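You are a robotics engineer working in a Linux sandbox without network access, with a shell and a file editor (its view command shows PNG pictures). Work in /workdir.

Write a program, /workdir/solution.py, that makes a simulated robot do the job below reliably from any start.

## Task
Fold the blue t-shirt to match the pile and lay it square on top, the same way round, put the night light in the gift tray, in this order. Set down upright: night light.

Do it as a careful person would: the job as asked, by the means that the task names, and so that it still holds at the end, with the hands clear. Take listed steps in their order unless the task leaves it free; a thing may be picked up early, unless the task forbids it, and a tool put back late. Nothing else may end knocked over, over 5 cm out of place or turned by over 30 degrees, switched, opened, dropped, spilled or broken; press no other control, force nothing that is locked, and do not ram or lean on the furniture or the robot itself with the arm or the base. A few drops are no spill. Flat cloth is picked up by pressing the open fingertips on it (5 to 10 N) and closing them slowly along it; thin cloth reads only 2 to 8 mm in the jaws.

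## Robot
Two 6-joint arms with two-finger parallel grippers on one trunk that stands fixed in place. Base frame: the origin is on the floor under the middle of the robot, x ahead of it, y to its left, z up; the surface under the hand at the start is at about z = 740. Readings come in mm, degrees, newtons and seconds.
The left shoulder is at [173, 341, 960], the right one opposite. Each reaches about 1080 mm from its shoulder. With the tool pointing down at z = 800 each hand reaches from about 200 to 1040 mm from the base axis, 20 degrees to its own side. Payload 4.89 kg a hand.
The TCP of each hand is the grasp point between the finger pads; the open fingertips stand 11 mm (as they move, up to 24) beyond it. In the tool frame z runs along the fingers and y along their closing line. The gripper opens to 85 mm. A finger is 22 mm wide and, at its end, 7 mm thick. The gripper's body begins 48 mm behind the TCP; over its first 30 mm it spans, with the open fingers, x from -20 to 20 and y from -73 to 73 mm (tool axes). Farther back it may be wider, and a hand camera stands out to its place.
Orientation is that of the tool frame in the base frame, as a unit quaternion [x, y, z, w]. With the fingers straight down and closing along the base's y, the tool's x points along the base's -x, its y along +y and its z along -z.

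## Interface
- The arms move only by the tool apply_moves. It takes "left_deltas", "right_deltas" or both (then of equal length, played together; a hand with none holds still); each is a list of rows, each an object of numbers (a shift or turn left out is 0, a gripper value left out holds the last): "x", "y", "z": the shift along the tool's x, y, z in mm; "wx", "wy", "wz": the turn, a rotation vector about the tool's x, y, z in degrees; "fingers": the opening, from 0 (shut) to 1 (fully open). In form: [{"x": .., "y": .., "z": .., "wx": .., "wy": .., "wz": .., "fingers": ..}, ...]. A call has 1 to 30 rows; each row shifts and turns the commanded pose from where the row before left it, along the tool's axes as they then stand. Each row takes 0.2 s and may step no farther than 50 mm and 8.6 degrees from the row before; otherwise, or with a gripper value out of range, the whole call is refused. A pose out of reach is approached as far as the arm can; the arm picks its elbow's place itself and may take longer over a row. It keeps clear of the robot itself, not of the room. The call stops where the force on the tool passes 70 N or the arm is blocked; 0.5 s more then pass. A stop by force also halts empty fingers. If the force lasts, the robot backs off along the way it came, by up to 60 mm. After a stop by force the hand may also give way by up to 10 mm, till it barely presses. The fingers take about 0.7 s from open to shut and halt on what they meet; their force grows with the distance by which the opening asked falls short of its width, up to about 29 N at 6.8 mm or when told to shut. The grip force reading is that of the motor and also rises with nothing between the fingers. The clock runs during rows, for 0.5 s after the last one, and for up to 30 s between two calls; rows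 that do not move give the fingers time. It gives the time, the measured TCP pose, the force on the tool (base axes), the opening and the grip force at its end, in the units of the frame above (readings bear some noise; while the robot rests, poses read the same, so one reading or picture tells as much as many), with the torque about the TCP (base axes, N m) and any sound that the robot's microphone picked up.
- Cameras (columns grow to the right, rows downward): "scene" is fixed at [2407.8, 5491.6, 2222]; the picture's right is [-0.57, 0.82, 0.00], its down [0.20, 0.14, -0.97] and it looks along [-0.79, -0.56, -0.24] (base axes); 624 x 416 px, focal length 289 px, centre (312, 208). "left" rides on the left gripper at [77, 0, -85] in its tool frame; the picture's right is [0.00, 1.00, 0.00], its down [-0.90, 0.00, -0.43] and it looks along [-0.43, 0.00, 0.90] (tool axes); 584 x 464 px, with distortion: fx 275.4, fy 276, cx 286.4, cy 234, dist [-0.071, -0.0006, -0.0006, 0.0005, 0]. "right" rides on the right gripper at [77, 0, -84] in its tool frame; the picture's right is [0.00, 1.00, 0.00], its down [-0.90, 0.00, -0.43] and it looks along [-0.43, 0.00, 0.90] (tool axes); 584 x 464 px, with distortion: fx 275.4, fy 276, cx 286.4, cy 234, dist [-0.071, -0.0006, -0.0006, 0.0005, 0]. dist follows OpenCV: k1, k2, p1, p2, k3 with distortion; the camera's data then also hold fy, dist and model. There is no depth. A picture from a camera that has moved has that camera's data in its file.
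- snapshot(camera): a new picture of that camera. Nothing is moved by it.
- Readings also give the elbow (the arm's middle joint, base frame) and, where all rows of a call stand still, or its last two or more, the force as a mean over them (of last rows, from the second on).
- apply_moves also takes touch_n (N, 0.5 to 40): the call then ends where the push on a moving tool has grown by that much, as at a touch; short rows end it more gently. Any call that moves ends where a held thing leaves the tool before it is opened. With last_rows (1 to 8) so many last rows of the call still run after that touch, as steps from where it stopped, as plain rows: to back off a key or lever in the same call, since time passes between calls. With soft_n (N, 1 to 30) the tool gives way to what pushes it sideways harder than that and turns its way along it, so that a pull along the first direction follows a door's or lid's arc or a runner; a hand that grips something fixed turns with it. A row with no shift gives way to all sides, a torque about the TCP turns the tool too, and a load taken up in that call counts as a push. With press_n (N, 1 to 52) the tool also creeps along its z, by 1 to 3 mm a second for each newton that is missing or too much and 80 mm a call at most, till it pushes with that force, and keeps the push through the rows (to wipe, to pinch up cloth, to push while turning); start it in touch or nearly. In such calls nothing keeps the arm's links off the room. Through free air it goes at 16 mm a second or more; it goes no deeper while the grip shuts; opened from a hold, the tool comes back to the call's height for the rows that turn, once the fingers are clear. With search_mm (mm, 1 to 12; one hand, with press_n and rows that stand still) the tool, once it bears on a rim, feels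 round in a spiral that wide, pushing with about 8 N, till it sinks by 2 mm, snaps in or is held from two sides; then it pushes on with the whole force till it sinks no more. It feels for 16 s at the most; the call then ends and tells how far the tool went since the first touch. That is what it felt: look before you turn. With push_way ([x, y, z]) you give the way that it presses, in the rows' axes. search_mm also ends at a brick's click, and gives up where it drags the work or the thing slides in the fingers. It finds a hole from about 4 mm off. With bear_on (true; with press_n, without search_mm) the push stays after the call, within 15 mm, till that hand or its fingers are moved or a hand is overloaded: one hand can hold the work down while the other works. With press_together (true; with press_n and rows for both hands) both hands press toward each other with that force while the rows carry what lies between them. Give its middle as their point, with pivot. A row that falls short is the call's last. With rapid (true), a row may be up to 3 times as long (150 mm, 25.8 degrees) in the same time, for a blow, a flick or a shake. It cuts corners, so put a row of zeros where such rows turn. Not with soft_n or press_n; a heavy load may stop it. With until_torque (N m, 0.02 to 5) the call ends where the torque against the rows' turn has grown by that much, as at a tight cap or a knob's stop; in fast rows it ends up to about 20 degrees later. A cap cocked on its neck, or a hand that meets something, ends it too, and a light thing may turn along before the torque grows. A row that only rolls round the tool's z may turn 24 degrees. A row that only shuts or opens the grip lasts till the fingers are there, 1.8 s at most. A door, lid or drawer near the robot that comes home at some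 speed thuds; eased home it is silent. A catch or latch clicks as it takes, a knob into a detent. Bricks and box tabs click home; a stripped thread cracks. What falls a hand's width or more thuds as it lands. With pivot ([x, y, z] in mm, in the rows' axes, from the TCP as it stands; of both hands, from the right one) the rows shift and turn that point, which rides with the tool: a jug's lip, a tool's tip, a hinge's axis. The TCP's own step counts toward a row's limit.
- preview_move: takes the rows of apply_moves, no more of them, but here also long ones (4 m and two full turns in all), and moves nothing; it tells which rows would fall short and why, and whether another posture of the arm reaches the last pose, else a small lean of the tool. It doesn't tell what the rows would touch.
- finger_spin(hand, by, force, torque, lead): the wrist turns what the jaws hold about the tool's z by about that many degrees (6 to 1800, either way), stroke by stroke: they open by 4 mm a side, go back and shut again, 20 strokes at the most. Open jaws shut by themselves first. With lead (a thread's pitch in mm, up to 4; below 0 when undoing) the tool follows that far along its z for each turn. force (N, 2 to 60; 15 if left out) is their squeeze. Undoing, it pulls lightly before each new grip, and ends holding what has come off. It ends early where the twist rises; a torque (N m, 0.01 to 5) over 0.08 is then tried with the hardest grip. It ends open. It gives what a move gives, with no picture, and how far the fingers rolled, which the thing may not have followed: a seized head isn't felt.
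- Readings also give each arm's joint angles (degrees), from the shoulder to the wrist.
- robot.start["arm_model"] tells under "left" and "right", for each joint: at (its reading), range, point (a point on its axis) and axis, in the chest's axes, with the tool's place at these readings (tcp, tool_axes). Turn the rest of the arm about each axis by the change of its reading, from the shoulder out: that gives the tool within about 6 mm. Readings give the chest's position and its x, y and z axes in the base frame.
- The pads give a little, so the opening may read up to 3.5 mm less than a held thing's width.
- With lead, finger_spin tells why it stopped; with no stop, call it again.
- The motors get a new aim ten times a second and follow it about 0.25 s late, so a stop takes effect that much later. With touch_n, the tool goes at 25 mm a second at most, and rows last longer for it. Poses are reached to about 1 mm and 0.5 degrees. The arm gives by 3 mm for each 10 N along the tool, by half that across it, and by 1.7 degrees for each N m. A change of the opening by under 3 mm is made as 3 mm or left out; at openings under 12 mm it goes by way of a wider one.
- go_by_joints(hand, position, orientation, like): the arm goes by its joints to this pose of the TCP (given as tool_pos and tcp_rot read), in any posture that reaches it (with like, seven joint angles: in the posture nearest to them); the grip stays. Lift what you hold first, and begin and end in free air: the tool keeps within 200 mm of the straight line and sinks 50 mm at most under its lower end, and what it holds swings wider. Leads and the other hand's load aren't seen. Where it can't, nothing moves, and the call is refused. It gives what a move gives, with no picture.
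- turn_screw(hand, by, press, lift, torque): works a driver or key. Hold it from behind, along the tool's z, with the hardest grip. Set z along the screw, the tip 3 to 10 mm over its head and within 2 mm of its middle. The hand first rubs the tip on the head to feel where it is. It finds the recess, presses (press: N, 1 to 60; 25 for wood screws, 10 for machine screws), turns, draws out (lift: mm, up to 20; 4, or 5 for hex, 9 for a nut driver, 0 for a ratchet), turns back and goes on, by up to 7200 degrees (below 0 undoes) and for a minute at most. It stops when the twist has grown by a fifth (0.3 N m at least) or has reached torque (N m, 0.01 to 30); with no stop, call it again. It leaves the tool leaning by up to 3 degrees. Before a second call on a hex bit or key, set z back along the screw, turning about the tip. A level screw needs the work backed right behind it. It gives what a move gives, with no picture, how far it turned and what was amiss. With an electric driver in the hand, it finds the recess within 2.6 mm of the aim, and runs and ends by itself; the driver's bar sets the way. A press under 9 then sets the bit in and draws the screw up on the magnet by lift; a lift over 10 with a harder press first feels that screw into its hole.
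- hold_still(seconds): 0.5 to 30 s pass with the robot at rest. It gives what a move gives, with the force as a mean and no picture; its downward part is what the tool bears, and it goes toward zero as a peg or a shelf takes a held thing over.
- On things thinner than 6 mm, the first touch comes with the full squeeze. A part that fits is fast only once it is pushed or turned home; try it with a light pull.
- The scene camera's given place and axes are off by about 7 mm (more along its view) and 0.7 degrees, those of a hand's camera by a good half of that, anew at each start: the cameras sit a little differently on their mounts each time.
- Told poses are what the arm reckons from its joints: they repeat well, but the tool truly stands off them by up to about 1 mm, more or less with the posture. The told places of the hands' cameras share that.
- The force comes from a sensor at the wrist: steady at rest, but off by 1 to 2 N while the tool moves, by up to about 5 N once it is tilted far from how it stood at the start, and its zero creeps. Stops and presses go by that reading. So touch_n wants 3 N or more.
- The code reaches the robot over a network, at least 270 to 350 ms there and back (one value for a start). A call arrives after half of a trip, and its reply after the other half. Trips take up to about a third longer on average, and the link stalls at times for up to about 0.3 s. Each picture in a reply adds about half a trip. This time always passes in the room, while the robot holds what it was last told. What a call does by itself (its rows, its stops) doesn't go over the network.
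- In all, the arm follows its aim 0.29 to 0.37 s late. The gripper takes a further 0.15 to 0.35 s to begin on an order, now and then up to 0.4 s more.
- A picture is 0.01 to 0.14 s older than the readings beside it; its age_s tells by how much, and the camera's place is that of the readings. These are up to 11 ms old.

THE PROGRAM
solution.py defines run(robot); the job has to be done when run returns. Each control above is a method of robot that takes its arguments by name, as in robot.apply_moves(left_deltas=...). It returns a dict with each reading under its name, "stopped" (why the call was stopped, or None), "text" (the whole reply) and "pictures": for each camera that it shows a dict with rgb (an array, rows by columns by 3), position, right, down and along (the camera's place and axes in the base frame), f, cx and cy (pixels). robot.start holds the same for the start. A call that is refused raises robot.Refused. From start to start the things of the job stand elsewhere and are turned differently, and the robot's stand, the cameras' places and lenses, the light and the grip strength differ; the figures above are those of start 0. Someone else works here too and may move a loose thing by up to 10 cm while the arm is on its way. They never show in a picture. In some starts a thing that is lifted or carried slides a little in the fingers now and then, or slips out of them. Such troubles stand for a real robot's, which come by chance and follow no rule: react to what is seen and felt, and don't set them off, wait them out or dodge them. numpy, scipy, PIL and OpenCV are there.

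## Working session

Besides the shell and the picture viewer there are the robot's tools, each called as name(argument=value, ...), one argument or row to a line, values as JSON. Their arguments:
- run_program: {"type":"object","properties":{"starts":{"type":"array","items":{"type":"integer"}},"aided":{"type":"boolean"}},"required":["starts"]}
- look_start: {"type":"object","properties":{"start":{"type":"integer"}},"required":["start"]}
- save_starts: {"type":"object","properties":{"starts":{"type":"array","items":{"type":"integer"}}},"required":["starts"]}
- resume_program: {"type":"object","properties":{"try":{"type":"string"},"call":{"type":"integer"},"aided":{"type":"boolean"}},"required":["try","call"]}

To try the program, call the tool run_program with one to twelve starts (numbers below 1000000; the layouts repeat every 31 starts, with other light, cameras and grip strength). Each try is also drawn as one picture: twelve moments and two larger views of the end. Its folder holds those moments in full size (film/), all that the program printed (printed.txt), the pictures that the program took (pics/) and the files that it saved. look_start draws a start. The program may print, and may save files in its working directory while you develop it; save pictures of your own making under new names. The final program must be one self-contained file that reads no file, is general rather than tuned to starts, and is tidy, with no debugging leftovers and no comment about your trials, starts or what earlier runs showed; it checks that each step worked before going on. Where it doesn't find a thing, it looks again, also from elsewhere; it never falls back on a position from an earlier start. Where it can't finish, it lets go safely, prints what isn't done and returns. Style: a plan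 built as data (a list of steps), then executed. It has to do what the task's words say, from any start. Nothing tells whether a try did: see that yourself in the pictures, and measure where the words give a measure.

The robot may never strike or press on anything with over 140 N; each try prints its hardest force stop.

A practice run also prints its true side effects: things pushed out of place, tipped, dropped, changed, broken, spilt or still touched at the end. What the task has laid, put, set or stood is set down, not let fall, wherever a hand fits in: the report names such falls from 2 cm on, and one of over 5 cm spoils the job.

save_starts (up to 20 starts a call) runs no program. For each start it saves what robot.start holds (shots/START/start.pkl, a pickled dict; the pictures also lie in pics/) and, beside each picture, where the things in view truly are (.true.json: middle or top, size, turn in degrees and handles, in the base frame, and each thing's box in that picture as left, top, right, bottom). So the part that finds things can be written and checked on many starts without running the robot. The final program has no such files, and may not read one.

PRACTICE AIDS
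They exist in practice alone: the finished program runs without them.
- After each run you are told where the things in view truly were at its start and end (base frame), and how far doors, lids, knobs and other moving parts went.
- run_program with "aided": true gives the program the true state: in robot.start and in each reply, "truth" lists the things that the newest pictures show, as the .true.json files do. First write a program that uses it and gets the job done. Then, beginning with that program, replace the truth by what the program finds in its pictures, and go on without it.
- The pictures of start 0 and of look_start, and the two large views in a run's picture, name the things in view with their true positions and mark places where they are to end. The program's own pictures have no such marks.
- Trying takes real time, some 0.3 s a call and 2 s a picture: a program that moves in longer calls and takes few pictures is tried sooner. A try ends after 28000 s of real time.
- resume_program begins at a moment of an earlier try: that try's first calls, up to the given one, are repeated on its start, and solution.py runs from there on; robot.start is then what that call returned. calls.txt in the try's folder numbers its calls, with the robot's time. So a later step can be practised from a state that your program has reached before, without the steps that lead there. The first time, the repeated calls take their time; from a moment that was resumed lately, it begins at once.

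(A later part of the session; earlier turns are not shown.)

```bash
cd /workdir; cat src/b_vision.py src/c_job.py
```

```text
# ---------------------------------------------------------------- pictures

CAMERA_ON_TOOL = np.array([77.0, 0.0, -85.0 - TIP])
CLEAR_SIGHT = np.array([-0.18, 0.0, 0.984])     # middle of the view beside the fingers, in tool axes
CELL = 1.5
CHART_X, CHART_Y = np.arange(250.0, 1250.0, CELL), np.arange(-900.0, 900.0, CELL)


def blueness(rgb):
    red, _, blue = np.moveaxis(rgb, -1, 0)
    return (blue - red) / (rgb.sum(axis=-1) + 30) / 0.08


def redness(rgb):
    red, green, blue = np.moveaxis(rgb, -1, 0)
    return (red - green - np.abs(green - blue)) / (rgb.sum(axis=-1) + 30) / 0.16


def yellowness(rgb):
    red, green, blue = np.moveaxis(rgb, -1, 0)
    return (np.minimum(red, green) - blue) / (rgb.sum(axis=-1) + 30) / 0.19


class View:
    """A hand camera's picture. mount is the camera's turn and shift from its told place."""

    def __init__(self, hand, picture, mount):
        self.hand, self.mount = hand, mount
        self.rgb = cv2.GaussianBlur(np.asarray(picture["rgb"], np.float32), (0, 0), 0.7)
        self.told_place = np.array(picture["position"], float)
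        self.told_axes = np.array([picture[axis] for axis in ("right", "down", "along")], float).T
        self.lens = np.array([[picture["f"], 0, picture["cx"]],
                              [0, picture.get("fy", picture["f"]), picture["cy"]], [0, 0, 1]])
        self.distortion = np.array(picture.get("dist", np.zeros(5)), float)
        self.clear = self._not_behind_fingers()

    def _not_behind_fingers(self):
        brightness = self.rgb.max(axis=2)
        hidden = (brightness < 0.55 * np.percentile(brightness, 80)) & (blueness(self.rgb) < 1)
        hidden[:int(self.lens[1, 2]) + 15] = False
        hidden = cv2.morphologyEx(hidden.astype(np.uint8), cv2.MORPH_OPEN, np.ones((5, 5), np.uint8))
        return 1.0 - cv2.dilate(hidden, np.ones((9, 9), np.uint8)).astype(np.float32)

    def pose(self, mount=None):
        mount = self.mount if mount is None else mount
        return (self.told_place + self.told_axes @ mount[3:],
                self.told_axes @ Rotation.from_rotvec(mount[:3], degrees=True).as_matrix())

    def rays_to(self, points):
        """Rays to points, in the camera's axes."""
        place, axes = self.pose()
        return (points - place) @ axes

    def rays_at(self, pixels):
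        flat = cv2.undistortPoints(np.reshape(pixels, (-1, 1, 2)).astype(float), self.lens, self.distortion)
        return np.c_[flat.reshape(-1, 2), np.ones(len(flat))]

    def land(self, rays, z, mount=None):
        """Where rays meet the level z."""
        place, axes = self.pose(mount)
        ways = rays @ axes.T
        return place + ways * (z - place[2]) / ways[:, 2:]

    def sample(self, image, points):
        """An image's values at a grid of points; zero outside the picture."""
        x, y, depth = np.moveaxis(self.rays_to(points), -1, 0)
        x, y = x / np.maximum(depth, 1), y / np.maximum(depth, 1)
        k1, k2, p1, p2, k3 = self.distortion
        r2 = x * x + y * y
        gain = 1 + r2 * (k1 + r2 * (k2 + r2 * k3))
        columns = self.lens[0, 2] + self.lens[0, 0] * (x * gain + 2 * p1 * x * y + p2 * (r2 + 2 * x * x))
        rows = self.lens[1, 2] + self.lens[1, 1] * (y * gain + 2 * p2 * x * y + p1 * (r2 + 2 * y * y))
        columns = np.where((depth > 1) & (r2 < 3.5), columns, -9)
        return cv2.remap(image, columns.astype(np.float32), rows.astype(np.float32), cv2.INTER_LINEAR)


@dataclass
class Patch:
    """A patch of one colour, as seen from above."""
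    outline: np.ndarray
    visible: np.ndarray         # for each point of the outline: is it a true edge, not that of the view?
    middle: np.ndarray
    area: float

    @property
    def whole(self):
        return self.visible.mean() > 0.97

    def distance(self, point):
        """From the patch to a point; negative inside."""
        outline = self.outline[:, :2].astype(np.float32)
        return -cv2.pointPolygonTest(outline, (float(point[0]), float(point[1])), True)


def patches(views, colour, z, areas):
    """The patches of a colour that views show on the level z, of an area between two bounds."""
    grid = np.stack(np.broadcast_arrays(CHART_X[None], CHART_Y[:, None], z), axis=-1)
    votes, count = np.zeros(grid.shape[:2]), np.zeros(grid.shape[:2])
    for view in views:
        seen = view.sample(view.clear, grid) > 0.99
        votes += seen * np.clip(view.sample(colour(view.rgb), grid), 0, 2)
        count += seen
    unseen = cv2.dilate((count == 0).astype(np.uint8), np.ones((7, 7), np.uint8))
    mask = cv2.morphologyEx((votes > count).astype(np.uint8), cv2.MORPH_OPEN, np.ones((3, 3), np.uint8))
    found = []
    for contour in cv2.findContours(mask, cv2.RETR_EXTERNAL, cv2.CHAIN_APPROX_NONE)[0]:
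        moments = cv2.moments(contour)
        if areas[0] < moments["m00"] * CELL ** 2 < areas[1]:
            columns, rows = contour[:, 0].T
            middle = grid[0, 0] + np.array([moments["m10"], moments["m01"], 0]) / moments["m00"] * CELL
            found.append(Patch(grid[rows, columns], unseen[rows, columns] == 0, middle, moments["m00"] * CELL ** 2))
    return found


def nearest(found, point, within):
    return min((patch for patch in found if apart(patch.middle, point) < within),
               key=lambda patch: apart(patch.middle, point), default=None)


def fit_mounts(edges, z):
    """The cameras' mounts with which all views of one outline on the level z agree.

    edges lists (view, rays to the outline, the outline's normals). Also gives the share that agrees.
    """
    spread = np.array(([0.5] * 3 + [4.0] * 3) * 2)

    def mounts(guess):
        return dict(zip(HANDS, (guess[:6], guess[6:])))

    def landed(guess):
        return [view.land(rays, z, mounts(guess)[view.hand])[:, :2] for view, rays, _ in edges]

    def misfits(guess):
        points = landed(guess)
        across = [np.sum((points[a][own] - points[b][their]) * edges[b][2][their], axis=1) / 5
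                  for a, b, own, their in pairs]
        return np.concatenate(across + [guess / spread])

    guess = np.zeros(12)
    for radius in (35, 20, 10, 5, 4):
        points, pairs, agreeing = landed(guess), [], [np.zeros(len(rays), bool) for _, rays, _ in edges]
        for b, tree in enumerate(map(cKDTree, points)):
            for a in set(range(len(edges))) - {b}:
                distance, their = tree.query(points[a])
                own = (distance < radius) & (np.sum(edges[a][2] * edges[b][2][their], axis=1) > 0.9)
                pairs.append((a, b, own, their[own]))
                agreeing[a] |= own
        guess = least_squares(misfits, guess, loss="soft_l1", x_scale=spread, max_nfev=8).x
    return mounts(guess), min(own.mean() for own in agreeing)


def edge_of(view, patch):
    """Rays to a patch's visible edge, and the edge's normals."""
    tangents = np.roll(patch.outline, 5, axis=0) - np.roll(patch.outline, -5, axis=0)
    normals = np.cross(tangents, UP)[:, :2] / (np.linalg.norm(tangents, axis=1, keepdims=True) + 1e-9)
    return view, view.rays_to(patch.outline[patch.visible][::3]), normals[patch.visible][::3]


def level_of(views, middle, levels):
    """The level on which two views of the print on a folded shirt agree best."""
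    def agreement(z):
        span = np.arange(-70.0, 70.0, CELL)
        grid = np.stack(np.broadcast_arrays(middle[0] + span[None], middle[1] + span[:, None], z), axis=-1)
        first, second = (view.sample(view.rgb[..., 0].copy(), grid).ravel() for view in views)
        return np.corrcoef(first, second)[0, 1]
    return max(levels, key=agreement)


def border(points, axis, sign, start, end):
    """The outermost line of an outline (local points) on one side of an axis, between start and end across it."""
    across = points[:, 1 - axis]
    bands = np.linspace(start, end, max(int((end - start) / 10), 1) + 1)
    extremes = [np.max(sign * points[(across >= low) & (across <= high), axis], initial=-np.inf)
                for low, high in zip(bands, bands[1:])]
    if not np.isfinite(np.median(extremes)):
        raise Trouble("the cloth has not the shape it should have")
    return sign * np.median(extremes)


@dataclass
class Box:
    """A rectangle round a patch, and the patch's outline in its frame."""
    frame: Frame
    length: float
    width: float
    outline: np.ndarray = None


def box_along(patch, angle):
    """The rectangle round a patch whose u axis has a given heading."""
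    frame = Frame(patch.middle, angle)
    points = frame.local(patch.outline)
    low, high = points.min(axis=0), points.max(axis=0)
    return Box(Frame(frame.point(*(low + high) / 2), angle), *(high - low), points - (low + high) / 2)


def box_round(patch, rough_heading):
    """The tightest rectangle round a patch, its u axis the one nearest to rough_heading."""
    angle = cv2.minAreaRect(patch.outline[:, :2].astype(np.float32))[2]
    return box_along(patch, rough_heading + wrap(angle - rough_heading, 90))


def tapered_box(patch, rough_heading):
    """The rectangle round a patch whose sides need not be parallel, along its middle line."""
    box = box_round(patch, rough_heading)
    points, reach = box.frame.local(patch.outline), 0.3 * box.length
    near, far = (np.mean([border(points, 1, side, u - 20, u + 20) for side in (1, -1)]) for u in (-reach, reach))
    return box_along(patch, box.frame.heading + heading((2 * reach, far - near)))


def mirror_line(patch):
    """The heading of the line through a patch's middle about which it is most nearly symmetric."""
    tree = cKDTree(patch.outline[:, :2])

    def misfit(angle):
        frame = Frame(patch.middle, angle)
        points = patch.outline[::6]
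        mirrored = points - 2 * frame.local(points)[:, 1:] * frame.v
        return np.minimum(tree.query(mirrored[:, :2])[0], 20).mean()

    rough = min(np.arange(-90.0, 90.0, 2.0), key=misfit)
    return min(rough + np.arange(-2.0, 2.0, 0.1), key=misfit)


def collar_end(view, box):
    """+1 or -1: the end of a folded shirt's u axis at which the dark ring of the collar shows."""
    def ring(sign):
        u, v = np.meshgrid(sign * (box.length / 2 - np.arange(25.0, 115.0, CELL)), np.arange(-75.0, 75.0, CELL))
        rgb = view.sample(view.rgb, box.frame.point(u[..., None], v[..., None]))
        shade = cv2.GaussianBlur(np.log(rgb[..., 2] + 1), (0, 0), 1.5)
        lines = cv2.morphologyEx(shade, cv2.MORPH_BLACKHAT, np.ones((13, 13), np.uint8))
        printed = cv2.dilate((blueness(rgb) < 1.5).astype(np.uint8), np.ones((17, 17), np.uint8))
        return np.percentile(lines * (printed == 0), 94)
    trace_text(f"ring {ring(1):.4f} {ring(-1):.4f}")  #DEV
    return max((1, -1), key=ring)


# ---------------------------------------------------------------- looking

TABLE = 740.0
CLOTH_LEVEL, PACK_LEVEL = TABLE + 3, TABLE + 14
FLAT_AREAS, FOLDED_AREAS = (70e3, 300e3), (25e3, 70e3)
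SURVEYS = [(560.0, 240.0, 1180.0), (640.0, 380.0, 1150.0), (480.0, 160.0, 1220.0)]


@dataclass
class Shirt:
    """The shirt before it is halved. Its frame has the origin in the middle of the hem and heads for the collar."""
    frame: Frame
    length: float
    half_width: float
    sleeve_tip: np.ndarray

    @property
    def middle(self):
        return self.frame.point(self.length / 2, 0, CLOTH_LEVEL - TABLE)


class Job:
    """What is known of the table, and the means to look at it."""

    def __init__(self, robot):
        self.robot = robot
        self.arms = Arms(robot)
        self.mounts = {hand: np.zeros(6) for hand in HANDS}
        self.shirt = self.pile = self.pack = self.light = self.tray = None
        self.flaws = []

    def photo(self, hand):
        return View(hand, self.robot.snapshot(camera=hand)["pictures"][hand], self.mounts[hand])

    def overviews(self):
        """Pairs of pictures of the whole table, from one place after another."""
        for x, y, z in SURVEYS:
            self.arms.rise(HANDS, TABLE + 150)
            self.arms.move({hand: [(np.array([x, y * SIDE[hand], z]), pointing_down(0))] for hand in HANDS},
                           opening=JAWS)
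            yield [self.photo(hand) for hand in HANDS]

    def look(self, hand, target, distance, yaw=0.0, slant=0.0):
        """A picture of a place, from as nearly above it as the hand can get (at least slant from that)."""
        for slant in np.arange(slant, 55.0, 2.0):
            sight = leaned(pointing_down(0), slant, heading(target - SHOULDER[hand])).apply(UP)
            rotation = Rotation.align_vectors(sight, pointing_down(yaw).apply(CLEAR_SIGHT))[0] * pointing_down(yaw)
            tip = target - sight * distance - rotation.apply(CAMERA_ON_TOOL)
            if stretch(hand, tip, rotation.apply(UP)) < EASY_STRETCH - 10:
                break
        self.arms.rise(HANDS, TABLE + 130)
        self.arms.park([OTHER[hand]])
        self.arms.move({hand: [(tip, rotation)]}, opening=JAWS)
        return self.photo(hand)

    def find(self, what, colour, place, areas, distance, hand=None):
        """The whole patch of a thing near a place (whose z is its level), and the view that shows it."""
        hand = hand or nearer_hand(place)
        for farther, turn in ((1.0, 0), (1.15, 0), (1.3, 30), (1.3, -30)):
            view = self.look(hand, place, distance * farther, -SIDE[hand] * turn)
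            patch = nearest(patches([view], colour, place[2], areas), place, 200)
            if patch and patch.whole:
                return patch, view
            if patch:
                place = patch.middle
        raise Trouble(f"the {what} is not to be seen")


def nearer_hand(place):
    return "left" if place[1] > 0 else "right"


def survey(job):
    """Finds shirt and pile, and learns from several views of the flat shirt how the cameras sit."""
    for views in job.overviews():
        shirts = patches(views, blueness, CLOTH_LEVEL, FLAT_AREAS)
        piles = [patch for patch in patches(views, blueness, TABLE + 30, FOLDED_AREAS) if patch.whole]
        if shirts and piles:
            break
    else:
        raise Trouble("the shirt or its pile is not to be seen")
    middle = max(shirts, key=lambda patch: patch.area).middle
    pile = min(piles, key=lambda patch: apart(patch.middle, middle)).middle
    for hand in HANDS:
        views += [job.look(hand, middle, distance, -SIDE[hand] * yaw) for yaw, distance in ((70, 480), (150, 380))]
    seen = [(view, nearest(patches([view], blueness, CLOTH_LEVEL, FLAT_AREAS), middle, 200)) for view in views]
    mounts, agreeing = fit_mounts([edge_of(view, patch) for view, patch in seen if patch], CLOTH_LEVEL)
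    trace_text(f"mounts {mounts} agreeing {agreeing:.2f}")  #DEV
    if agreeing < 0.6:
        raise Trouble("the views of the shirt do not agree")
    job.mounts = mounts
    job.pile = measure_pile(job, pile)
    job.shirt = measure_open_shirt(job, middle)


def measure_open_shirt(job, place):
    patch, _ = job.find("shirt", blueness, place, FLAT_AREAS, 620)
    frame = Frame(at_height(patch.middle, TABLE), mirror_line(patch))
    points = frame.local(patch.outline)
    if points[np.argmax(points[:, 1]), 0] < 0:
        frame, points = Frame(frame.origin, frame.heading + 180), -points
    hem = border(points, 0, -1, -100, 100)
    left, right = (border(points, 1, side, hem + 30, hem + 200) for side in (1, -1))
    points = np.abs(points - [hem, (left + right) / 2])
    shirt = Shirt(Frame(frame.point(hem, (left + right) / 2), frame.heading), points[:, 0].max(), (left - right) / 2,
                  points[np.argmax(points[:, 1])])
    trace_text(f"{shirt}")  #DEV
    return shirt


def follow_shirt(job, side):
    """Finds the shirt anew by its hem and by a side that still lies open. Gives its outline in its frame."""
    shirt = job.shirt
    patch, _ = job.find("shirt", blueness, shirt.middle, FLAT_AREAS, 620)
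    for _ in range(2):
        points = shirt.frame.local(patch.outline)
        hem = border(points, 0, -1, np.median(points[:, 1]) - 60, np.median(points[:, 1]) + 60)
        near, far = (border(points, 1, side, hem + u - 35, hem + u + 35) for u in (50, 210))
        shirt.frame = Frame(shirt.frame.point(hem, near - side * shirt.half_width),
                            shirt.frame.heading + heading((160, far - near)))
    trace_text(f"{shirt.frame}")  #DEV
    return shirt.frame.local(patch.outline)


def measure_box(job, what, place, areas, distance, rough_heading):
    patch, view = job.find(what, blueness, place, areas, distance)
    box = tapered_box(patch, rough_heading)
    trace_text(f"{what} {box.frame} {box.length:.0f} x {box.width:.0f} fill {patch.area / box.length / box.width:.2f}")  #DEV
    return box


def pile_box(patch, top, rough_heading):
    box = box_round(patch, rough_heading)
    return Box(Frame(at_height(box.frame.origin, top), box.frame.heading), box.length, box.width)


def measure_pile(job, place):
    """The box round the pile, on the level of its top and heading for the collar."""
    hand = nearer_hand(place)
    aside = job.look(hand, place, 380, slant=30)
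    patch, above = job.find("pile", blueness, place, FOLDED_AREAS, 380, hand)
    top = level_of([aside, above], patch.middle, TABLE + np.arange(10.0, 130.0))
    patch = nearest(patches([above], blueness, top - 14, FOLDED_AREAS), patch.middle, 100) or patch
    box = max((pile_box(patch, top, rough) for rough in (0, 90)), key=lambda box: box.length)
    box = pile_box(patch, top, box.frame.heading if collar_end(above, box) > 0 else wrap(box.frame.heading + 180))
    trace_text(f"pile {box}")  #DEV
    return box
```

```bash
cd /workdir; cat src/d_cloth.py
```

```text
# ---------------------------------------------------------------- the shirt

BITE, SIDE_BITE = 22.0, 38.0    # how far inside an edge the inner fingertip presses, on flat and on folded cloth
PACK_THICKNESS = 8.5            # of the folded shirt under a fingertip
NECK_X = 860.0                  # the shirt is drawn this near before it is halved
TUCK = 2.0                      # each side is folded this far inside the pile's width
HEM_HOLD = 78.0                 # from the middle of the hem to where it is held
FOLD_ROUNDING = 18.0            # the length of cloth that a fold's rounding takes up
INSET = 54.0                    # from the collar end to where the folded shirt is held by its sides
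NEAT = 25.0                     # how far size and edges may differ from the pile's


@dataclass
class Hold:
    """Where a hand pinches an edge: the inner fingertip's spot, a bite inward from the edge."""
    spot: np.ndarray
    inward: np.ndarray
    bite: float
    grip: Rotation


def edge_hold(hand, edge, inward, bite):
    """The hold on a point of an edge, leaning only so that both fingertips still touch."""
    yaw = wrap(heading(inward) + 90, 180) if abs(inward[1]) > 0.7 else wrap(heading(inward), 180) - 90 * SIDE[hand]
    return Hold(edge + inward * bite, inward, bite, within_reach(hand, edge, pointing_down(yaw), yaw))


def edge_offset(view, spot, outward):
    """How far outside a spot the cloth ends."""
    steps = np.arange(-40.0, 90.0)
    blue = view.sample(blueness(view.rgb), at_height(spot, TABLE + 4) + steps[None, :, None] * outward)[0] > 1
    return steps[np.argmin(blue)]


def pinching_pose(hold, gap, thickness):
    """The pose in which the inner fingertip stands on cloth of a thickness and the outer one on the table."""
    lean = np.degrees(np.arcsin(thickness / (max(gap, 13.0) + 7)))
    return hold.spot - hold.inward * max(gap, 3.0) / 2, leaned(hold.grip, lean, heading(hold.inward))


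def pinch(job, holds, thickness=0.0, force=7.0):
    """Pinches cloth with both hands: the inner fingertips stay on their spots, the outer ones sweep the edge up."""
    arms = job.arms
    opening = min(hold.bite for hold in holds.values()) + 12
    gaps = [*np.linspace(opening, 13.6, int(opening / 6.5)), 0.0]
    poses = {hand: [pinching_pose(hold, gap, thickness) for gap in gaps] for hand, hold in holds.items()}

    def hover(up):
        return {hand: [(own[0][0] + UP * up, own[0][1])] for hand, own in poses.items()}

    arms.rise(HANDS, TABLE + 130)
    arms.park()
    arms.move(hover(120), opening=opening)
    errors = [edge_offset(job.photo(hand), hold.spot, -hold.inward) - hold.bite for hand, hold in holds.items()]
    trace_text(f"edge errors {errors}")  #DEV
    if np.abs(errors).max() > 16:
        raise Trouble("the shirt is not where it was")
    arms.move(hover(10))
    arms.press({hand: [{}] * 10 for hand in HANDS}, force)
    arms.press({hand: [{**row_between(start, end), "fingers": float(gap / JAWS)}
                       for start, end, gap in zip(own, own[1:], gaps[1:])] + [{}] * 2
                for hand, own in poses.items()}, force)
    if any(arms.width(hand) < 0.7 for hand in HANDS):
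        raise Trouble("a hand pinched no cloth")
    arms.holding = set(HANDS)


def arc(start, end, rise):
    """Points on a flattened half circle, low enough to leave the cloth under it slack."""
    turns = np.linspace(0, np.pi, 13)[1:, None]
    return start + (end - start) * (1 - np.cos(turns)) / 2 + UP * np.sin(turns) * rise * apart(start, end) / 2


def swing(job, ways):
    """Carries the pinched edge along ways. If one hand loses it, the other lays it back where it was."""
    arms = job.arms
    starts = {hand: arms.pose(hand) for hand in HANDS}
    try:
        arms.move(ways, step=40)
    except Slip:
        done = np.argmin([np.linalg.norm(tip - arms.pose("left")[0]) for tip, _ in ways["left"]])
        arms.move({hand: [(tip + UP * (8 if hand in arms.holding else 40), rotation)
                          for tip, rotation in [*ways[hand][:done][::-1], starts[hand]]] for hand in HANDS}, step=40)
        raise


def release(job, strokes, opening=21.0):
    """Opens the fingers, strokes the edge out ({hand: shift}) and rises."""
    arms = job.arms
    arms.set_jaws(HANDS, opening)
    poses = {hand: arms.pose(hand) for hand in HANDS}
    arms.move({hand: [(tip + strokes[hand] + UP * up, rotation) for up in (0, 100)]
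               for hand, (tip, rotation) in poses.items()})
    arms.park()


def fold_side(job, side):
    """Folds one side in, sleeve and all, to the pile's width."""
    shirt = job.shirt
    follow_shirt(job, side)
    frame, far = shirt.frame, "left" if side > 0 else "right"
    inward, crease = -side * frame.v, job.pile.width / 2 - TUCK
    sleeve, side_seam = shirt.sleeve_tip - [4, 4], (20, shirt.half_width)
    holds = {hand: edge_hold(hand, frame.point(u, side * v), inward, bite)
             for hand, (u, v), bite in ((far, sleeve, BITE + 6), (OTHER[far], side_seam, BITE))}
    pinch(job, holds)
    ways = {}
    for hand, hold in holds.items():
        u, v = frame.local(hold.spot)
        points = arc(hold.spot + UP * 6, frame.point(u, 2 * side * crease - v, 20 if hand == far else 15), 0.75)
        leans = np.linspace(0, 0 if hand == far else 30, len(points))
        ways[hand] = [(tip, leaned(hold.grip, lean, heading(-inward))) for tip, lean in zip(points, leans)]
    swing(job, ways)
    release(job, dict.fromkeys(HANDS, inward * 18 + UP * 8))


def check_side(job, side):
    shirt = job.shirt
    patch, _ = job.find("shirt", blueness, shirt.middle, FLAT_AREAS, 620)
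    points = shirt.frame.local(patch.outline)
    trace_text(f"side at {[round(border(points, 1, side, u - 20, u + 20)) for u in (30, 130, 230, 330, 420)]}")  #DEV
    trace_truth(job)  #DEV
    if side * border(points, 1, side, 30, 250) > shirt.half_width - 20:
        raise Trouble("the side lies open still")
    if np.max(side * points[:, 1]) > job.pile.width / 2 + NEAT:
        job.flaws.append("a side of the shirt is not folded in straight")


def fold_in_half(job):
    """Draws the shirt near by its hem and lays the hem up to the shoulders."""
    shirt, arms = job.shirt, job.arms
    strip = measure_box(job, "shirt", shirt.middle, FLAT_AREAS, 620, shirt.frame.heading)
    shirt.frame = frame = Frame(at_height(strip.frame.point(-strip.length / 2, 0), TABLE), strip.frame.heading)
    holds = {hand: edge_hold(hand, frame.point(0, SIDE[hand] * HEM_HOLD), frame.u, BITE) for hand in HANDS}
    pinch(job, holds)
    pull = max(frame.point(strip.length, 0)[0] - NECK_X, 0)
    span = 2 * (strip.length - job.pile.length - BITE) - FOLD_ROUNDING
    points = [frame.point(BITE, 0, 12), frame.point(BITE - pull, 0, 12)]
    points += list(arc(points[-1], frame.point(BITE - pull + span, 0, 24), 0.68))

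    def ways(points, aside):
        return {hand: [(point + frame.v * (SIDE[hand] * (HEM_HOLD + 3) + aside), holds[hand].grip) for point in points]
                for hand in HANDS}

    swing(job, ways(points[:8], 0))
    views = {hand: job.photo(hand) for hand in HANDS}
    edges = [np.median([edge_offset(views[hand], frame.point(strip.length - pull - back, SIDE[hand] * 90), SIDE[hand] * frame.v)
                        for back in (45, 60, 75)]) for hand in HANDS]
    aside = np.clip((edges[0] - edges[1]) / 2, -25, 25)
    trace_text(f"shoulder edges {edges}")  #DEV
    swing(job, ways(points[8:], aside))
    release(job, dict.fromkeys(HANDS, frame.u * 18 + UP * 8))
    job.pack = Box(Frame(frame.point(strip.length - job.pile.length / 2 - pull, aside, PACK_LEVEL - TABLE), frame.heading),
                   job.pile.length, strip.width)


def measure_pack(job):
    """The box round the halved shirt, heading for its collar."""
    job.pack = measure_box(job, "folded shirt", job.pack.frame.origin, FOLDED_AREAS, 380, job.pack.frame.heading)
    trace_truth(job)  #DEV
    return job.pack


def check_size(job):
    pack = measure_pack(job)
    if max(abs(pack.length - job.pile.length), abs(pack.width - job.pile.width)) > NEAT:
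        job.flaws.append(f"the folded shirt measures {pack.length:.0f} x {pack.width:.0f} mm, "
                         f"those on the pile {job.pile.length:.0f} x {job.pile.width:.0f} mm")


def turn_left_to_do(job):
    """The shirt lies on its face, and turns over as it is laid: its collar has to point the other way first."""
    return wrap(180 - job.pack.frame.heading)


def turn_pack(job):
    """Spins the folded shirt on the table under the lightly pressing, open fingers."""
    arms, frame = job.arms, measure_pack(job).frame
    hand = nearer_hand(frame.origin)
    turn = turn_left_to_do(job)
    grip = pointing_down(-turn / 2)
    arms.park([OTHER[hand]])
    arms.move({hand: [(at_height(frame.origin, TABLE + up), grip) for up in (130, 4)]}, opening=JAWS)
    arms.press({hand: [{}] * 12}, 7)
    count = int(np.ceil(abs(turn) / 10))
    frame.heading += turn
    arms.press({hand: [{"wz": float(-turn / count)}] * count}, 7)
    arms.rise([hand], TABLE + 130)


def check_turn(job):
    measure_pack(job)
    if abs(turn_left_to_do(job)) > 15:
        raise Trouble("the folded shirt has not turned round")


def side_grip(hand, lean, roll, inward=None):
    """Fingers that lean toward the other hand and roll with the shirt's edge as it turns over (0 to 180)."""
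    inward = -SIDE[hand] * (75 + roll / 6) if inward is None else inward
    return leaned(pointing_down(inward - 90 + SIDE[hand] * roll), lean, inward)


def reaching_pose(hand, tip, roll):
    """A side grip at a place, pointing more along the arm and stopping short as far as the reach demands."""
    for short in np.arange(0.0, 150.0, 2.0):
        place = tip - toward(0) * short
        for inward in np.linspace(-SIDE[hand] * (75 + roll / 6), heading(place - SHOULDER[hand]), 9):
            lean, needed = least_lean(hand, place, pointing_down(0), inward)
            if needed <= EASY_STRETCH:
                break
        if needed <= FULL_STRETCH - 3:
            break
    trace_text(f"{hand} short {short} inward {inward:.0f} lean {lean}") if lean > 40 else None  #DEV
    return place, side_grip(hand, max(lean, 40), roll, inward)


def hanging_ways(frame, stations, half_span):
    """The hands' poses at stations (along, up, roll) over a frame."""
    return {hand: [reaching_pose(hand, frame.point(along, SIDE[hand] * half_span, up), roll)
                   for along, up, roll in stations] for hand in HANDS}


def follow_pile(job):
    """Looks down past the hanging shirt, in case the pile has been moved."""
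    pile = job.pile
    top = pile.frame.origin[2]
    found = patches([job.photo(nearer_hand(pile.frame.origin))], blueness, top - 14, FOLDED_AREAS)
    patch = nearest(found, pile.frame.origin, 150)
    box = patch and pile_box(patch, top, pile.frame.heading)
    trace_text(f"pile again {box}")  #DEV
    if box and max(abs(box.length - pile.length), abs(box.width - pile.width)) < 15:
        if apart(box.frame.origin, pile.frame.origin) > 8:
            pile.frame = box.frame


def lay_on_pile(job):
    """Hangs the shirt from both shoulders, all layers in the fingers, and lays it over the pile, fold first."""
    arms = job.arms
    job.pile = measure_pile(job, job.pile.frame.origin)
    pack = measure_pack(job)
    along = pack.length / 2 - INSET
    holds = {}
    for hand in HANDS:
        edge = pack.frame.point(along, border(pack.outline, 1, -SIDE[hand], along - 25, along + 5))
        inward = toward(-SIDE[hand] * 75)
        holds[hand] = Hold(at_height(edge, TABLE) + inward * SIDE_BITE - toward(0) * 5, inward, SIDE_BITE, side_grip(hand, 0, 0))
    pinch(job, holds, PACK_THICKNESS, force=8)
    trace_log(job, "pinch")  #DEV
    left, right = (holds[hand].spot for hand in HANDS)
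    line, half_span = Frame((left + right) / 2, heading(left - right) - 90), apart(left, right) / 2
    hang = pack.length - INSET
    clear = job.pile.frame.origin[2] - TABLE + hang + 45
    arms.move(hanging_ways(line, [(15, 60, 30)], half_span), step=35)
    trace_log(job, "raised")  #DEV
    arms.move(hanging_ways(line, [(60, 130, 60), (120, hang + 15, 90), (120, clear, 90)], half_span), step=35)
    trace_log(job, "free")  #DEV
    half_span = draw_taut(job)
    trace_log(job, "taut")  #DEV
    start, end = -pack.length / 2 - 11, along - 7
    stations = [(start, hang + 45, 90), (start, hang, 90), (start + 25, hang - 22, 100), (start + 55, hang - 48, 110),
                ((start + end) / 2 + 35, hang / 2 - 10, 135), (end - 4, 34, 180)]
    arms.move(hanging_ways(job.pile.frame, stations[:1], half_span), step=35)
    trace_log(job, "over")  #DEV
    arms.move(hanging_ways(job.pile.frame, stations[1:], half_span), step=25)
    trace_log(job, "low")  #DEV
    half_span = draw_taut(job)
    arms.move(hanging_ways(job.pile.frame, [(end, 20, 180)], half_span), step=25)
    trace_log(job, "down")  #DEV
    release(job, {hand: job.pile.frame.v * SIDE[hand] * 35 for hand in HANDS}, opening=18)


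SM_U = 80


def draw_taut(job):
    """Moves the hands apart till the cloth between them pulls. Gives half their distance then."""
    arms = job.arms
    poses = {hand: arms.pose(hand) for hand in HANDS}
    line = unit(poses["left"][0] - poses["right"][0])
    arms.move({hand: [(tip + line * SIDE[hand] * 20, grip)] for hand, (tip, grip) in poses.items()}, step=1.5, touch_n=3)
    trace_text(f'taut {apart(poses["left"][0], poses["right"][0]):.0f} {apart(arms.pose("left")[0], arms.pose("right")[0]):.0f}')  #DEV
    return apart(arms.pose("left")[0], arms.pose("right")[0]) / 2 - 1


def smooth(job):
    """Strokes the top of the laid shirt out to both sides of the collar, and pats its fold flat."""
    arms, frame = job.arms, job.pile.frame
    arms.move(hanging_ways(frame, [(SM_U, 110, 180), (SM_U, 28, 180)], 47), opening=0)
    arms.bear_down(4.5)
    arms.shift({hand: frame.v * SIDE[hand] * 19 for hand in HANDS}, step=5)
    arms.rise(HANDS, frame.origin[2] + 100)
    hand, grip = nearer_hand(frame.origin), pointing_down(frame.heading)
    arms.park([OTHER[hand]])
    for across in (-38, 38):
        arms.move({hand: [(frame.point(-65, across, up), grip) for up in (70, 22)]}, opening=70)
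        arms.move({hand: [(frame.point(-65, across, 4), grip)]}, step=2, touch_n=5)
        arms.rise([hand], frame.origin[2] + 70)


def check_pile(job):
    pile = job.pile
    patch, view = job.find("pile", blueness, pile.frame.origin + UP * 16, FOLDED_AREAS, 380)
    points = pile.frame.local(patch.outline)
    overhang = np.abs(points).max(axis=0) - [pile.length / 2, pile.width / 2]
    trace_text(f"on pile {points.min(axis=0)} {points.max(axis=0)} of {pile.length / 2:.0f} {pile.width / 2:.0f}")  #DEV
    trace_truth(job)  #DEV
    if overhang.max() > NEAT:
        job.flaws.append("the shirt does not lie square on the pile")
    if collar_end(view, Box(Frame(pile.frame.point(0, 0, 25), pile.frame.heading), pile.length, pile.width)) < 0:
        job.flaws.append("the shirt's collar does not show where it should")
```

```bash
cd /workdir; cat src/e_light.py src/dev.py; cat src/x8.py x8.py 2>/dev/null; cat dry2.py
```

```text
# ---------------------------------------------------------------- the night light

DOME_LEVEL, RIM_LEVEL = TABLE + 36, TABLE + 20
DOME_AREAS, TRAY_AREAS = (400.0, 3200.0), (8e3, 24e3)
GRIP_LEVEL = TABLE + 10         # of the fingertips, on the night light's foot
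HANDOVER = np.array([820.0, 0.0, DOME_LEVEL])


def find_anywhere(job, what, colour, level, areas):
    """A patch that the overviews show whole, off the shirts with their print."""
    for views in job.overviews():
        shirts = patches(views, blueness, level, (FOLDED_AREAS[0], np.inf))
        found = [patch for view in views for patch in patches([view], colour, level, areas)
                 if patch.whole and all(shirt.distance(patch.middle) > -20 for shirt in shirts)]
        if found:
            return max(found, key=lambda patch: patch.area / len(patch.outline) ** 2).middle
    raise Trouble(f"the {what} is not to be seen")


def locate(job, what, colour, place, level, areas, distance):
    """The patch of a thing: where it was last seen, or else anywhere on the table."""
    if place is not None:
        try:
            return job.find(what, colour, place, areas, distance)[0]
        except Trouble:
            pass
    return job.find(what, colour, find_anywhere(job, what, colour, level, areas), areas, distance)[0]


def find_light(job):
    job.light = locate(job, "night light", yellowness, job.light, DOME_LEVEL, DOME_AREAS, 260).middle
    trace_text(f"light {job.light}")  #DEV
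    return job.light


def find_tray(job):
    patch = locate(job, "tray", redness, job.tray, RIM_LEVEL, TRAY_AREAS, 300)
    job.tray = box_round(patch, 0).frame.origin
    trace_text(f"tray {job.tray} {box_round(patch, 0).frame.heading:.0f}")  #DEV
    return patch


def light_grip(hand, places):
    """One orientation in which a hand reaches all the places."""
    farthest = at_height(max(places, key=lambda place: apart(place, SHOULDER[hand])), GRIP_LEVEL)
    return within_reach(hand, farthest, pointing_down(heading(farthest - SHOULDER[hand])))


def take_light(job, hand, grip):
    """Comes down on the night light, following it with the camera, and grips it."""
    arms = job.arms
    arms.rise(HANDS, TABLE + 130)
    arms.park([OTHER[hand]])
    for up in (130, 65):
        for _ in range(4):
            arms.move({hand: [(at_height(job.light, GRIP_LEVEL + up), grip)]}, opening=JAWS)
            dome = nearest(patches([job.photo(hand)], yellowness, DOME_LEVEL, DOME_AREAS), job.light, 150)
            if not dome:
                raise Trouble("the night light is not where it was")
            moved, job.light = apart(dome.middle, job.light), dome.middle
            trace_text(f"dome {dome.middle} {dome.area:.0f}")  #DEV
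            if moved < 10:
                break
    if arms.move({hand: [(at_height(job.light, GRIP_LEVEL), grip)]}, touch_n=6):
        raise Trouble("the fingers met something on their way down")
    arms.set_jaws([hand], 0)
    if not 25 < arms.width(hand) < 55:
        raise Trouble("the hand has not got the night light")
    arms.holding.add(hand)


def set_down(job, hand, floor):
    """Lowers the night light till it stands on a floor of about that height over the table, and lets go."""
    arms = job.arms
    tip, grip = arms.pose(hand)
    if not arms.move({hand: [(at_height(tip, GRIP_LEVEL + floor + 5), grip)]}, step=4, touch_n=4):
        arms.move({hand: [(at_height(tip, GRIP_LEVEL + floor - 8), grip)]}, step=1.5, touch_n=4)
    job.light = at_height(tip, DOME_LEVEL)
    arms.set_jaws([hand], arms.width(hand) + 18)
    arms.rise([hand], TABLE + 130)


def shift_light(job, hand, place):
    """Takes the night light to another place on the table, just off its top."""
    grip = light_grip(hand, [job.light, place])
    take_light(job, hand, grip)
    job.arms.move({hand: [(at_height(point, GRIP_LEVEL + 12), grip) for point in (job.light, place)]}, step=30)
    set_down(job, hand, 0)


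def light_clearance(job):
    """How far the night light stands from where the hands and sleeves go."""
    u, v = job.shirt.frame.local(find_light(job))
    return np.hypot(max(abs(u - job.shirt.sleeve_tip[0] + 30) - 90, 0), max(abs(v) - job.shirt.sleeve_tip[1], 0))


def clear_shirt(job):
    if light_clearance(job) < 70:
        side = np.sign(job.shirt.frame.local(job.light)[1])
        shift_light(job, nearer_hand(job.light), job.light + job.shirt.frame.v * side * 130)


def check_clear(job):
    if light_clearance(job) < 70:
        raise Trouble("the night light stands in the way")


def within_hands_reach(job):
    """Can the hand on the tray's side take the night light from where it stands?"""
    hand = nearer_hand(job.tray)
    return reachable(hand, at_height(job.light, GRIP_LEVEL), pointing_down(0)) and SIDE[hand] * job.light[1] > -120


def hand_light_over(job):
    find_tray(job)
    find_light(job)
    if not within_hands_reach(job):
        shift_light(job, nearer_hand(job.light), HANDOVER)


def check_handover(job):
    find_light(job)
    if not within_hands_reach(job):
        raise Trouble("the night light is out of reach")


def tray_is_under(job, hand):
    """Does the tray's floor show all round the place under the hand?"""
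    view, tip = job.photo(hand), job.arms.pose(hand)[0]
    ring = np.array([[at_height(tip, TABLE + 4) + toward(angle) * radius for angle in range(0, 360, 10)]
                     for radius in (32, 40)])
    shown = (view.sample(view.clear, ring) > 0.99) & (np.linalg.norm(
        np.cross(unit(tip + UP * 16 - view.pose()[0]), ring - view.pose()[0]), axis=-1) > 45)
    red = view.sample(redness(view.rgb), ring) > 1
    trace_text(f"under {shown.sum()} {red[shown].mean():.2f}")  #DEV
    return shown.any() and red[shown].mean() > 0.8


def put_light_in_tray(job):
    arms = job.arms
    find_tray(job)
    find_light(job)
    hand = nearer_hand(job.tray)
    grip = light_grip(hand, [job.light, job.tray])
    take_light(job, hand, grip)
    start = job.light
    beside = job.tray + unit(np.array([0, start[1] - job.tray[1], 0])) * min(apart(start, job.tray), 220)
    way = [(at_height(point, GRIP_LEVEL + up), grip)
           for point, up in ((start, 12), (start + (beside - start) * 0.7, 12), (beside, 32), (job.tray, 32))]
    arms.move({hand: way}, step=30)
    if not tray_is_under(job, hand):
        arms.move({hand: way[::-1]}, step=30)
        set_down(job, hand, 0)
        raise Trouble("the tray is not where it was")
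    set_down(job, hand, 4)


def check_tray(job):
    tray = find_tray(job)
    trace_text(f"inside {tray.distance(find_light(job)):.0f}")  #DEV
    if tray.distance(find_light(job)) > -24:
        raise Trouble("the night light is not in the tray")


# ---------------------------------------------------------------- the plan

@dataclass
class Step:
    name: str
    act: object
    check: object = None
    arguments: tuple = ()


PLAN = [
    Step("find the shirt and its pile", survey),
    Step("make room round the shirt", clear_shirt, check_clear),
    Step("fold the right side in", fold_side, check_side, (-1,)),
    Step("fold the left side in", fold_side, check_side, (1,)),
    Step("fold the shirt in half", fold_in_half, check_size),
    Step("turn the folded shirt round", turn_pack, check_turn),
    Step("lay the shirt on the pile", lay_on_pile),
    Step("smooth the shirt", smooth, check_pile),
    Step("bring the night light within reach", hand_light_over, check_handover),
    Step("stand the night light in the tray", put_light_in_tray, check_tray),
]
ATTEMPTS = 4


def let_go(job):
    """Sets down whatever the hands hold and takes them out of the way."""
    arms = job.arms
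    poses = {hand: arms.pose(hand) for hand in arms.holding}
    arms.holding = set()
    if poses:
        arms.move({hand: [(at_height(tip, TABLE + 4), rotation)] for hand, (tip, rotation) in poses.items()},
                  step=5, touch_n=4)
    arms.set_jaws(HANDS, 60)
    arms.rise(HANDS, TABLE + 150)
    arms.park()


def perform(job, step):
    """Tries a step till its check passes. Gives the last trouble if it never does."""
    for _ in range(ATTEMPTS):
        trace_text(f"== {step.name}")  #DEV
        try:
            step.act(job, *step.arguments)
            if step.check:
                step.check(job, *step.arguments)
            return None
        except Trouble as trouble:
            reason = trouble
            print(f"{step.name}: {reason}")
        try:
            let_go(job)
        except Trouble as trouble:
            return trouble
    return reason


def run(robot):
    job = Job(robot)
    for index, step in enumerate(PLAN):
        trouble = perform(job, step)
        if trouble:
            job.flaws += [f"{left.name} ({trouble})" if left is step else left.name for left in PLAN[index:]]
            break
    else:
        job.arms.rise(HANDS, TABLE + 150)
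        job.arms.park()
    print("Not done: " + "; ".join(job.flaws) if job.flaws else "Done.")


import time as _time, inspect as _inspect
_T0=_time.time()
np.set_printoptions(precision=1,suppress=True,linewidth=250,legacy='1.25')
_F=open('trace.txt','w')
def trace_text(t):
    import re
    print('  ',re.sub(r'(\.\d)\d{3,}',r'\1',t).replace('frame=Frame(origin=array','').replace('Frame(origin=array',''),file=_F,flush=True)
def trace(arms,rows,options):
    r=arms.readings
    who=[f.function for f in _inspect.stack()[2:7] if f.function not in('move','press','run','perform')][:2]
    print('%6.1f r%4.0f %-22s'%(r['time_s'],_time.time()-_T0,'<'.join(who)),*['| %s %s F%s w%.1f g%.0f'%(h[0].upper(),arms.pose(h)[0].round(),np.round(r[h+'_ft_force']),arms.width(h),r[h+'_grip_force']) for h in rows],options or '',r['stopped'] or '',file=_F,flush=True)
def trace_photo(job,cams=()):
    for c in cams or PHOTOS: job.robot.snapshot(camera=c)
PHOTOS=()
def trace_truth(job):
    for t in getattr(job,'truth',None) or []:
        if t['name']=='blue t-shirt': trace_text('TRUTH '+str({k:v for k,v in t.items() if k not in('name','box')}).replace('.0',''))
def _photo(self, hand):
    r=self.robot.snapshot(camera=hand); self.truth=r.get('truth')
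    return View(hand, r["pictures"][hand], self.mounts[hand])
Job.photo=_photo
def side_views(job,c,hand='right'):
    for yaw in (-90,):
        rot=leaned(pointing_down(yaw),55,yaw)
        tip=at_height(c,800)-toward(yaw)*150+UP*40
        try:
            job.arms.move({hand:[(tip+UP*90,rot),(tip,rot)]},opening=JAWS); job.photo(hand); job.arms.rise([hand],950)
        except Trouble as t: trace_text(str(t))

LOGS={}
def trace_log(job,tag):
    a=job.arms
    r=None
    for c in LOGS.get(tag,()): r=job.robot.snapshot(camera=c)
    if not r: return
    L,R=a.pose('left')[0],a.pose('right')[0]; F=Frame((L+R)/2,heading(L-R)-90)
    for t in r.get('truth') or []:
        if t['name']=='blue t-shirt':
            P=np.array(t['own_corners']+[t['neck']]); Q=np.c_[F.local(P),P[:,2]-F.origin[2]].round().astype(int)
            trace_text('%s hem %s %s sleeves %s %s neck %s'%(tag,*Q))
    0 and trace_text('   joints %s %s'%(a.readings.get('left_joint angles'),a.readings.get('right_joint angles')))
LOGS={'raised':('left','right'),'taut':('left','right'),'over':('left','right')}
_cp=check_pile
def _chk(job): _cp(job); side_views(job,job.pile.frame.origin)
[s for s in PLAN if s.check is check_pile][0].check=_chk
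"""kinematic dry run with a crude renderer"""
import sys,os,json,pickle,viz
src=open('solution.py').read().replace("open('trace.txt','w')","open('tmp/drytrace.txt','w')"); exec(src)
class Fake:
    class Refused(Exception): pass
    def __init__(s,L):
        s.L=L; s.start={k:v for k,v in L['start'].items() if k!='pictures'}; s.st=dict(s.start); s.t=0; s.stage=0; s.held=None; s.worst=[1e9,0]; s.calls=0; s.j7=dict(left=0,right=0); s.jr=dict(left=[0,0],right=[0,0])
    def apply_moves(s,**k):
        s.calls+=1
        for h in HANDS:
            rows=k.get(h+'_deltas') or []
            assert len(rows)<=30
            p=np.array(s.st[h+'_tool_pos']); R=Rotation.from_quat(s.st[h+'_tcp_rot'])
            for r in rows:
                d=np.array([r.get(a,0) for a in 'xyz']); w=np.array([r.get('w'+a,0) for a in 'xyz'])
                assert np.linalg.norm(d)<=50 and (np.linalg.norm(w)<=8.6 or (abs(w[:2]).max()==0 and abs(w[2])<=24)),(d,w)
                p=p+R.apply(d); R=R*Rotation.from_rotvec(w,degrees=True)
                z=R.apply(UP); w1,w2,w3=wrist(h,p+z*TIP,z); lk=unit(w3-w2); mx=-R.apply([1,0,0])
                j7=SIDE[h]*np.degrees(np.arctan2(np.cross(lk,mx)@-z,lk@mx)); s.j7[h]=s.j7[h]+wrap(j7-s.j7[h]); s.jr[h]=[min(s.jr[h][0],s.j7[h]),max(s.jr[h][1],s.j7[h])]
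                if 'fingers' in r:
                    tip=p+R.apply(UP*TIP)
                    s.st[h+'_grip_width']=max(r['fingers']*85,3)
                    if r['fingers']==0 and apart(tip,s.L['light'])<15: s.held=h; s.st[h+'_grip_width']=40
                    elif s.held==h: s.held=None
            if 'press_n' in k and rows: p=p-UP*(p+R.apply(UP*TIP)-740)[2]
            s.st[h+'_tool_pos']=p; s.st[h+'_tcp_rot']=R.as_quat()
            if s.held==h: s.L['light']=at_height(p+R.apply(UP*TIP),776)
        s.t+=.2*max(len(k.get(h+'_deltas') or []) for h in HANDS)+1
        s.st.update(time_s=s.t,stopped=None); return dict(s.st)
    def snapshot(s,camera):
        if camera=='scene': return
        h=camera; p=np.array(s.st[h+'_tool_pos']); R=Rotation.from_quat(s.st[h+'_tcp_rot']); L=s.L
        c=dict(position=p+R.apply([77,0,-85]),right=R.apply([0,1,0]),down=R.apply(unit(np.array([-.9,0,-.43]))),along=R.apply(unit(np.array([-.43,0,.9]))),f=275.4,fy=276,cx=286.4,cy=234,dist=np.zeros(5))
        U,V=np.meshgrid(np.arange(584),np.arange(464)); W=((U-286.4)/275.4)[...,None]*c['right']+((V-234)/276)[...,None]*c['down']+c['along']
        im=np.zeros((464,584,3),'u1')+np.array([190,180,165],'u1')
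        def poly(F,pts,z,col):
            P=F.local(c['position']+W*((z-c['position'][2])/np.minimum(W[...,2:],-1e-3)))
            m=np.zeros((1400,1400),'u1'); cv2.fillPoly(m,[np.round(np.array(pts)+700).astype('i4')],1)
            im[cv2.remap(m,(P[...,0]+700).astype('f4'),(P[...,1]+700).astype('f4'),0)>0]=col
        rect=lambda a,b:[(a/2,b/2),(a/2,-b/2),(-a/2,-b/2),(-a/2,b/2)]
        op=[(0,182),(295,182),(283,220),(386,274),(452,145),(498,57),(484,0)]; fo=[(0,107),(470,107),(498,57),(484,0)]
        B=(77,125,184)
        if s.stage<3: poly(L['shirt'],(op if s.stage<2 else fo)+[(u,-v) for u,v in (op if s.stage<1 else fo)[::-1]],743,B)
        elif s.stage==3: poly(s.pack,rect(242,214),754,B)
        poly(L['pile'],rect(240,215),762,B); poly(L['tray'],rect(130,110),760,(200,40,40))
        poly(Frame(L['light'],0),[(20*np.cos(a),20*np.sin(a)) for a in np.arange(0,6.3,.2)],776,(240,210,50))
        im[400:]=20
        c['rgb']=im; return dict(pictures={h:c})
def layout(n):
    T=[]
    for c in ('left','right','scene'): T+=json.load(open(f'shots/{n%16}/pics/000_{c}.true.json'))['things']
    g=lambda k:[t for t in T if t['name']==k][0]
    sh=g('blue t-shirt'); c=np.array(sh['own_corners']); o=at_height((c[0]+c[1])/2,740); p=g('folded blue t-shirt'); t=g('works tray')
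    L=dict(shirt=Frame(o,heading(np.array(sh['neck'])-o)),pile=Frame(np.array(p['centre']),p['yaw']+90),tray=Frame(np.array(t['top']),t['yaw']),light=np.array(g('night light')['centre']) if n%16!=12 else np.array([800.,300,768]),start=pickle.load(open(f'shots/{n%16}/start.pkl','rb')))
    if n>=16:
        r=np.random.default_rng(n); d=np.array([r.uniform(-25,25),r.uniform(-35,35),0])
        for k in('shirt','pile','tray'): L[k]=Frame(L[k].origin+d+np.array([*r.uniform(-10,10,2),0]),L[k].heading+r.uniform(-5,5))
        L['light']=L['light']+d
    return L
level_of=lambda *a:775.
collar_end=lambda v,b:1 if abs(wrap(b.frame.heading))<90 else -1
fit_mounts=lambda *a:({h:np.zeros(6) for h in HANDS},1)
_perform=perform
def perform(job,step):
    F=job.robot; chk=step.check
    def check(job,*a):
        if step.act is fold_side: F.stage=1 if a[0]<0 else 2
        if step.act in(fold_in_half,turn_pack): F.stage=3; F.pack=job.pack.frame
        if step.act is lay_on_pile: F.stage=4
        if chk: chk(job,*a)
    return _perform(job,Step(step.name,step.act,check,step.arguments))
ATTEMPTS=1
_gap=gap_between_arms
def gap_between_arms(p):
    g=_gap(p); R.worst[0]=min(R.worst[0],g); return g
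for n in map(int,sys.argv[1:]):
    R=Fake(layout(n)); print(n,end=' ',flush=True); t=_time.time(); run(R); print('     gap %.0f t %.0f calls %d cpu %.0f'%(R.worst[0],R.t,R.calls,_time.time()-t),{h:np.round(v) for h,v in R.jr.items()})
```

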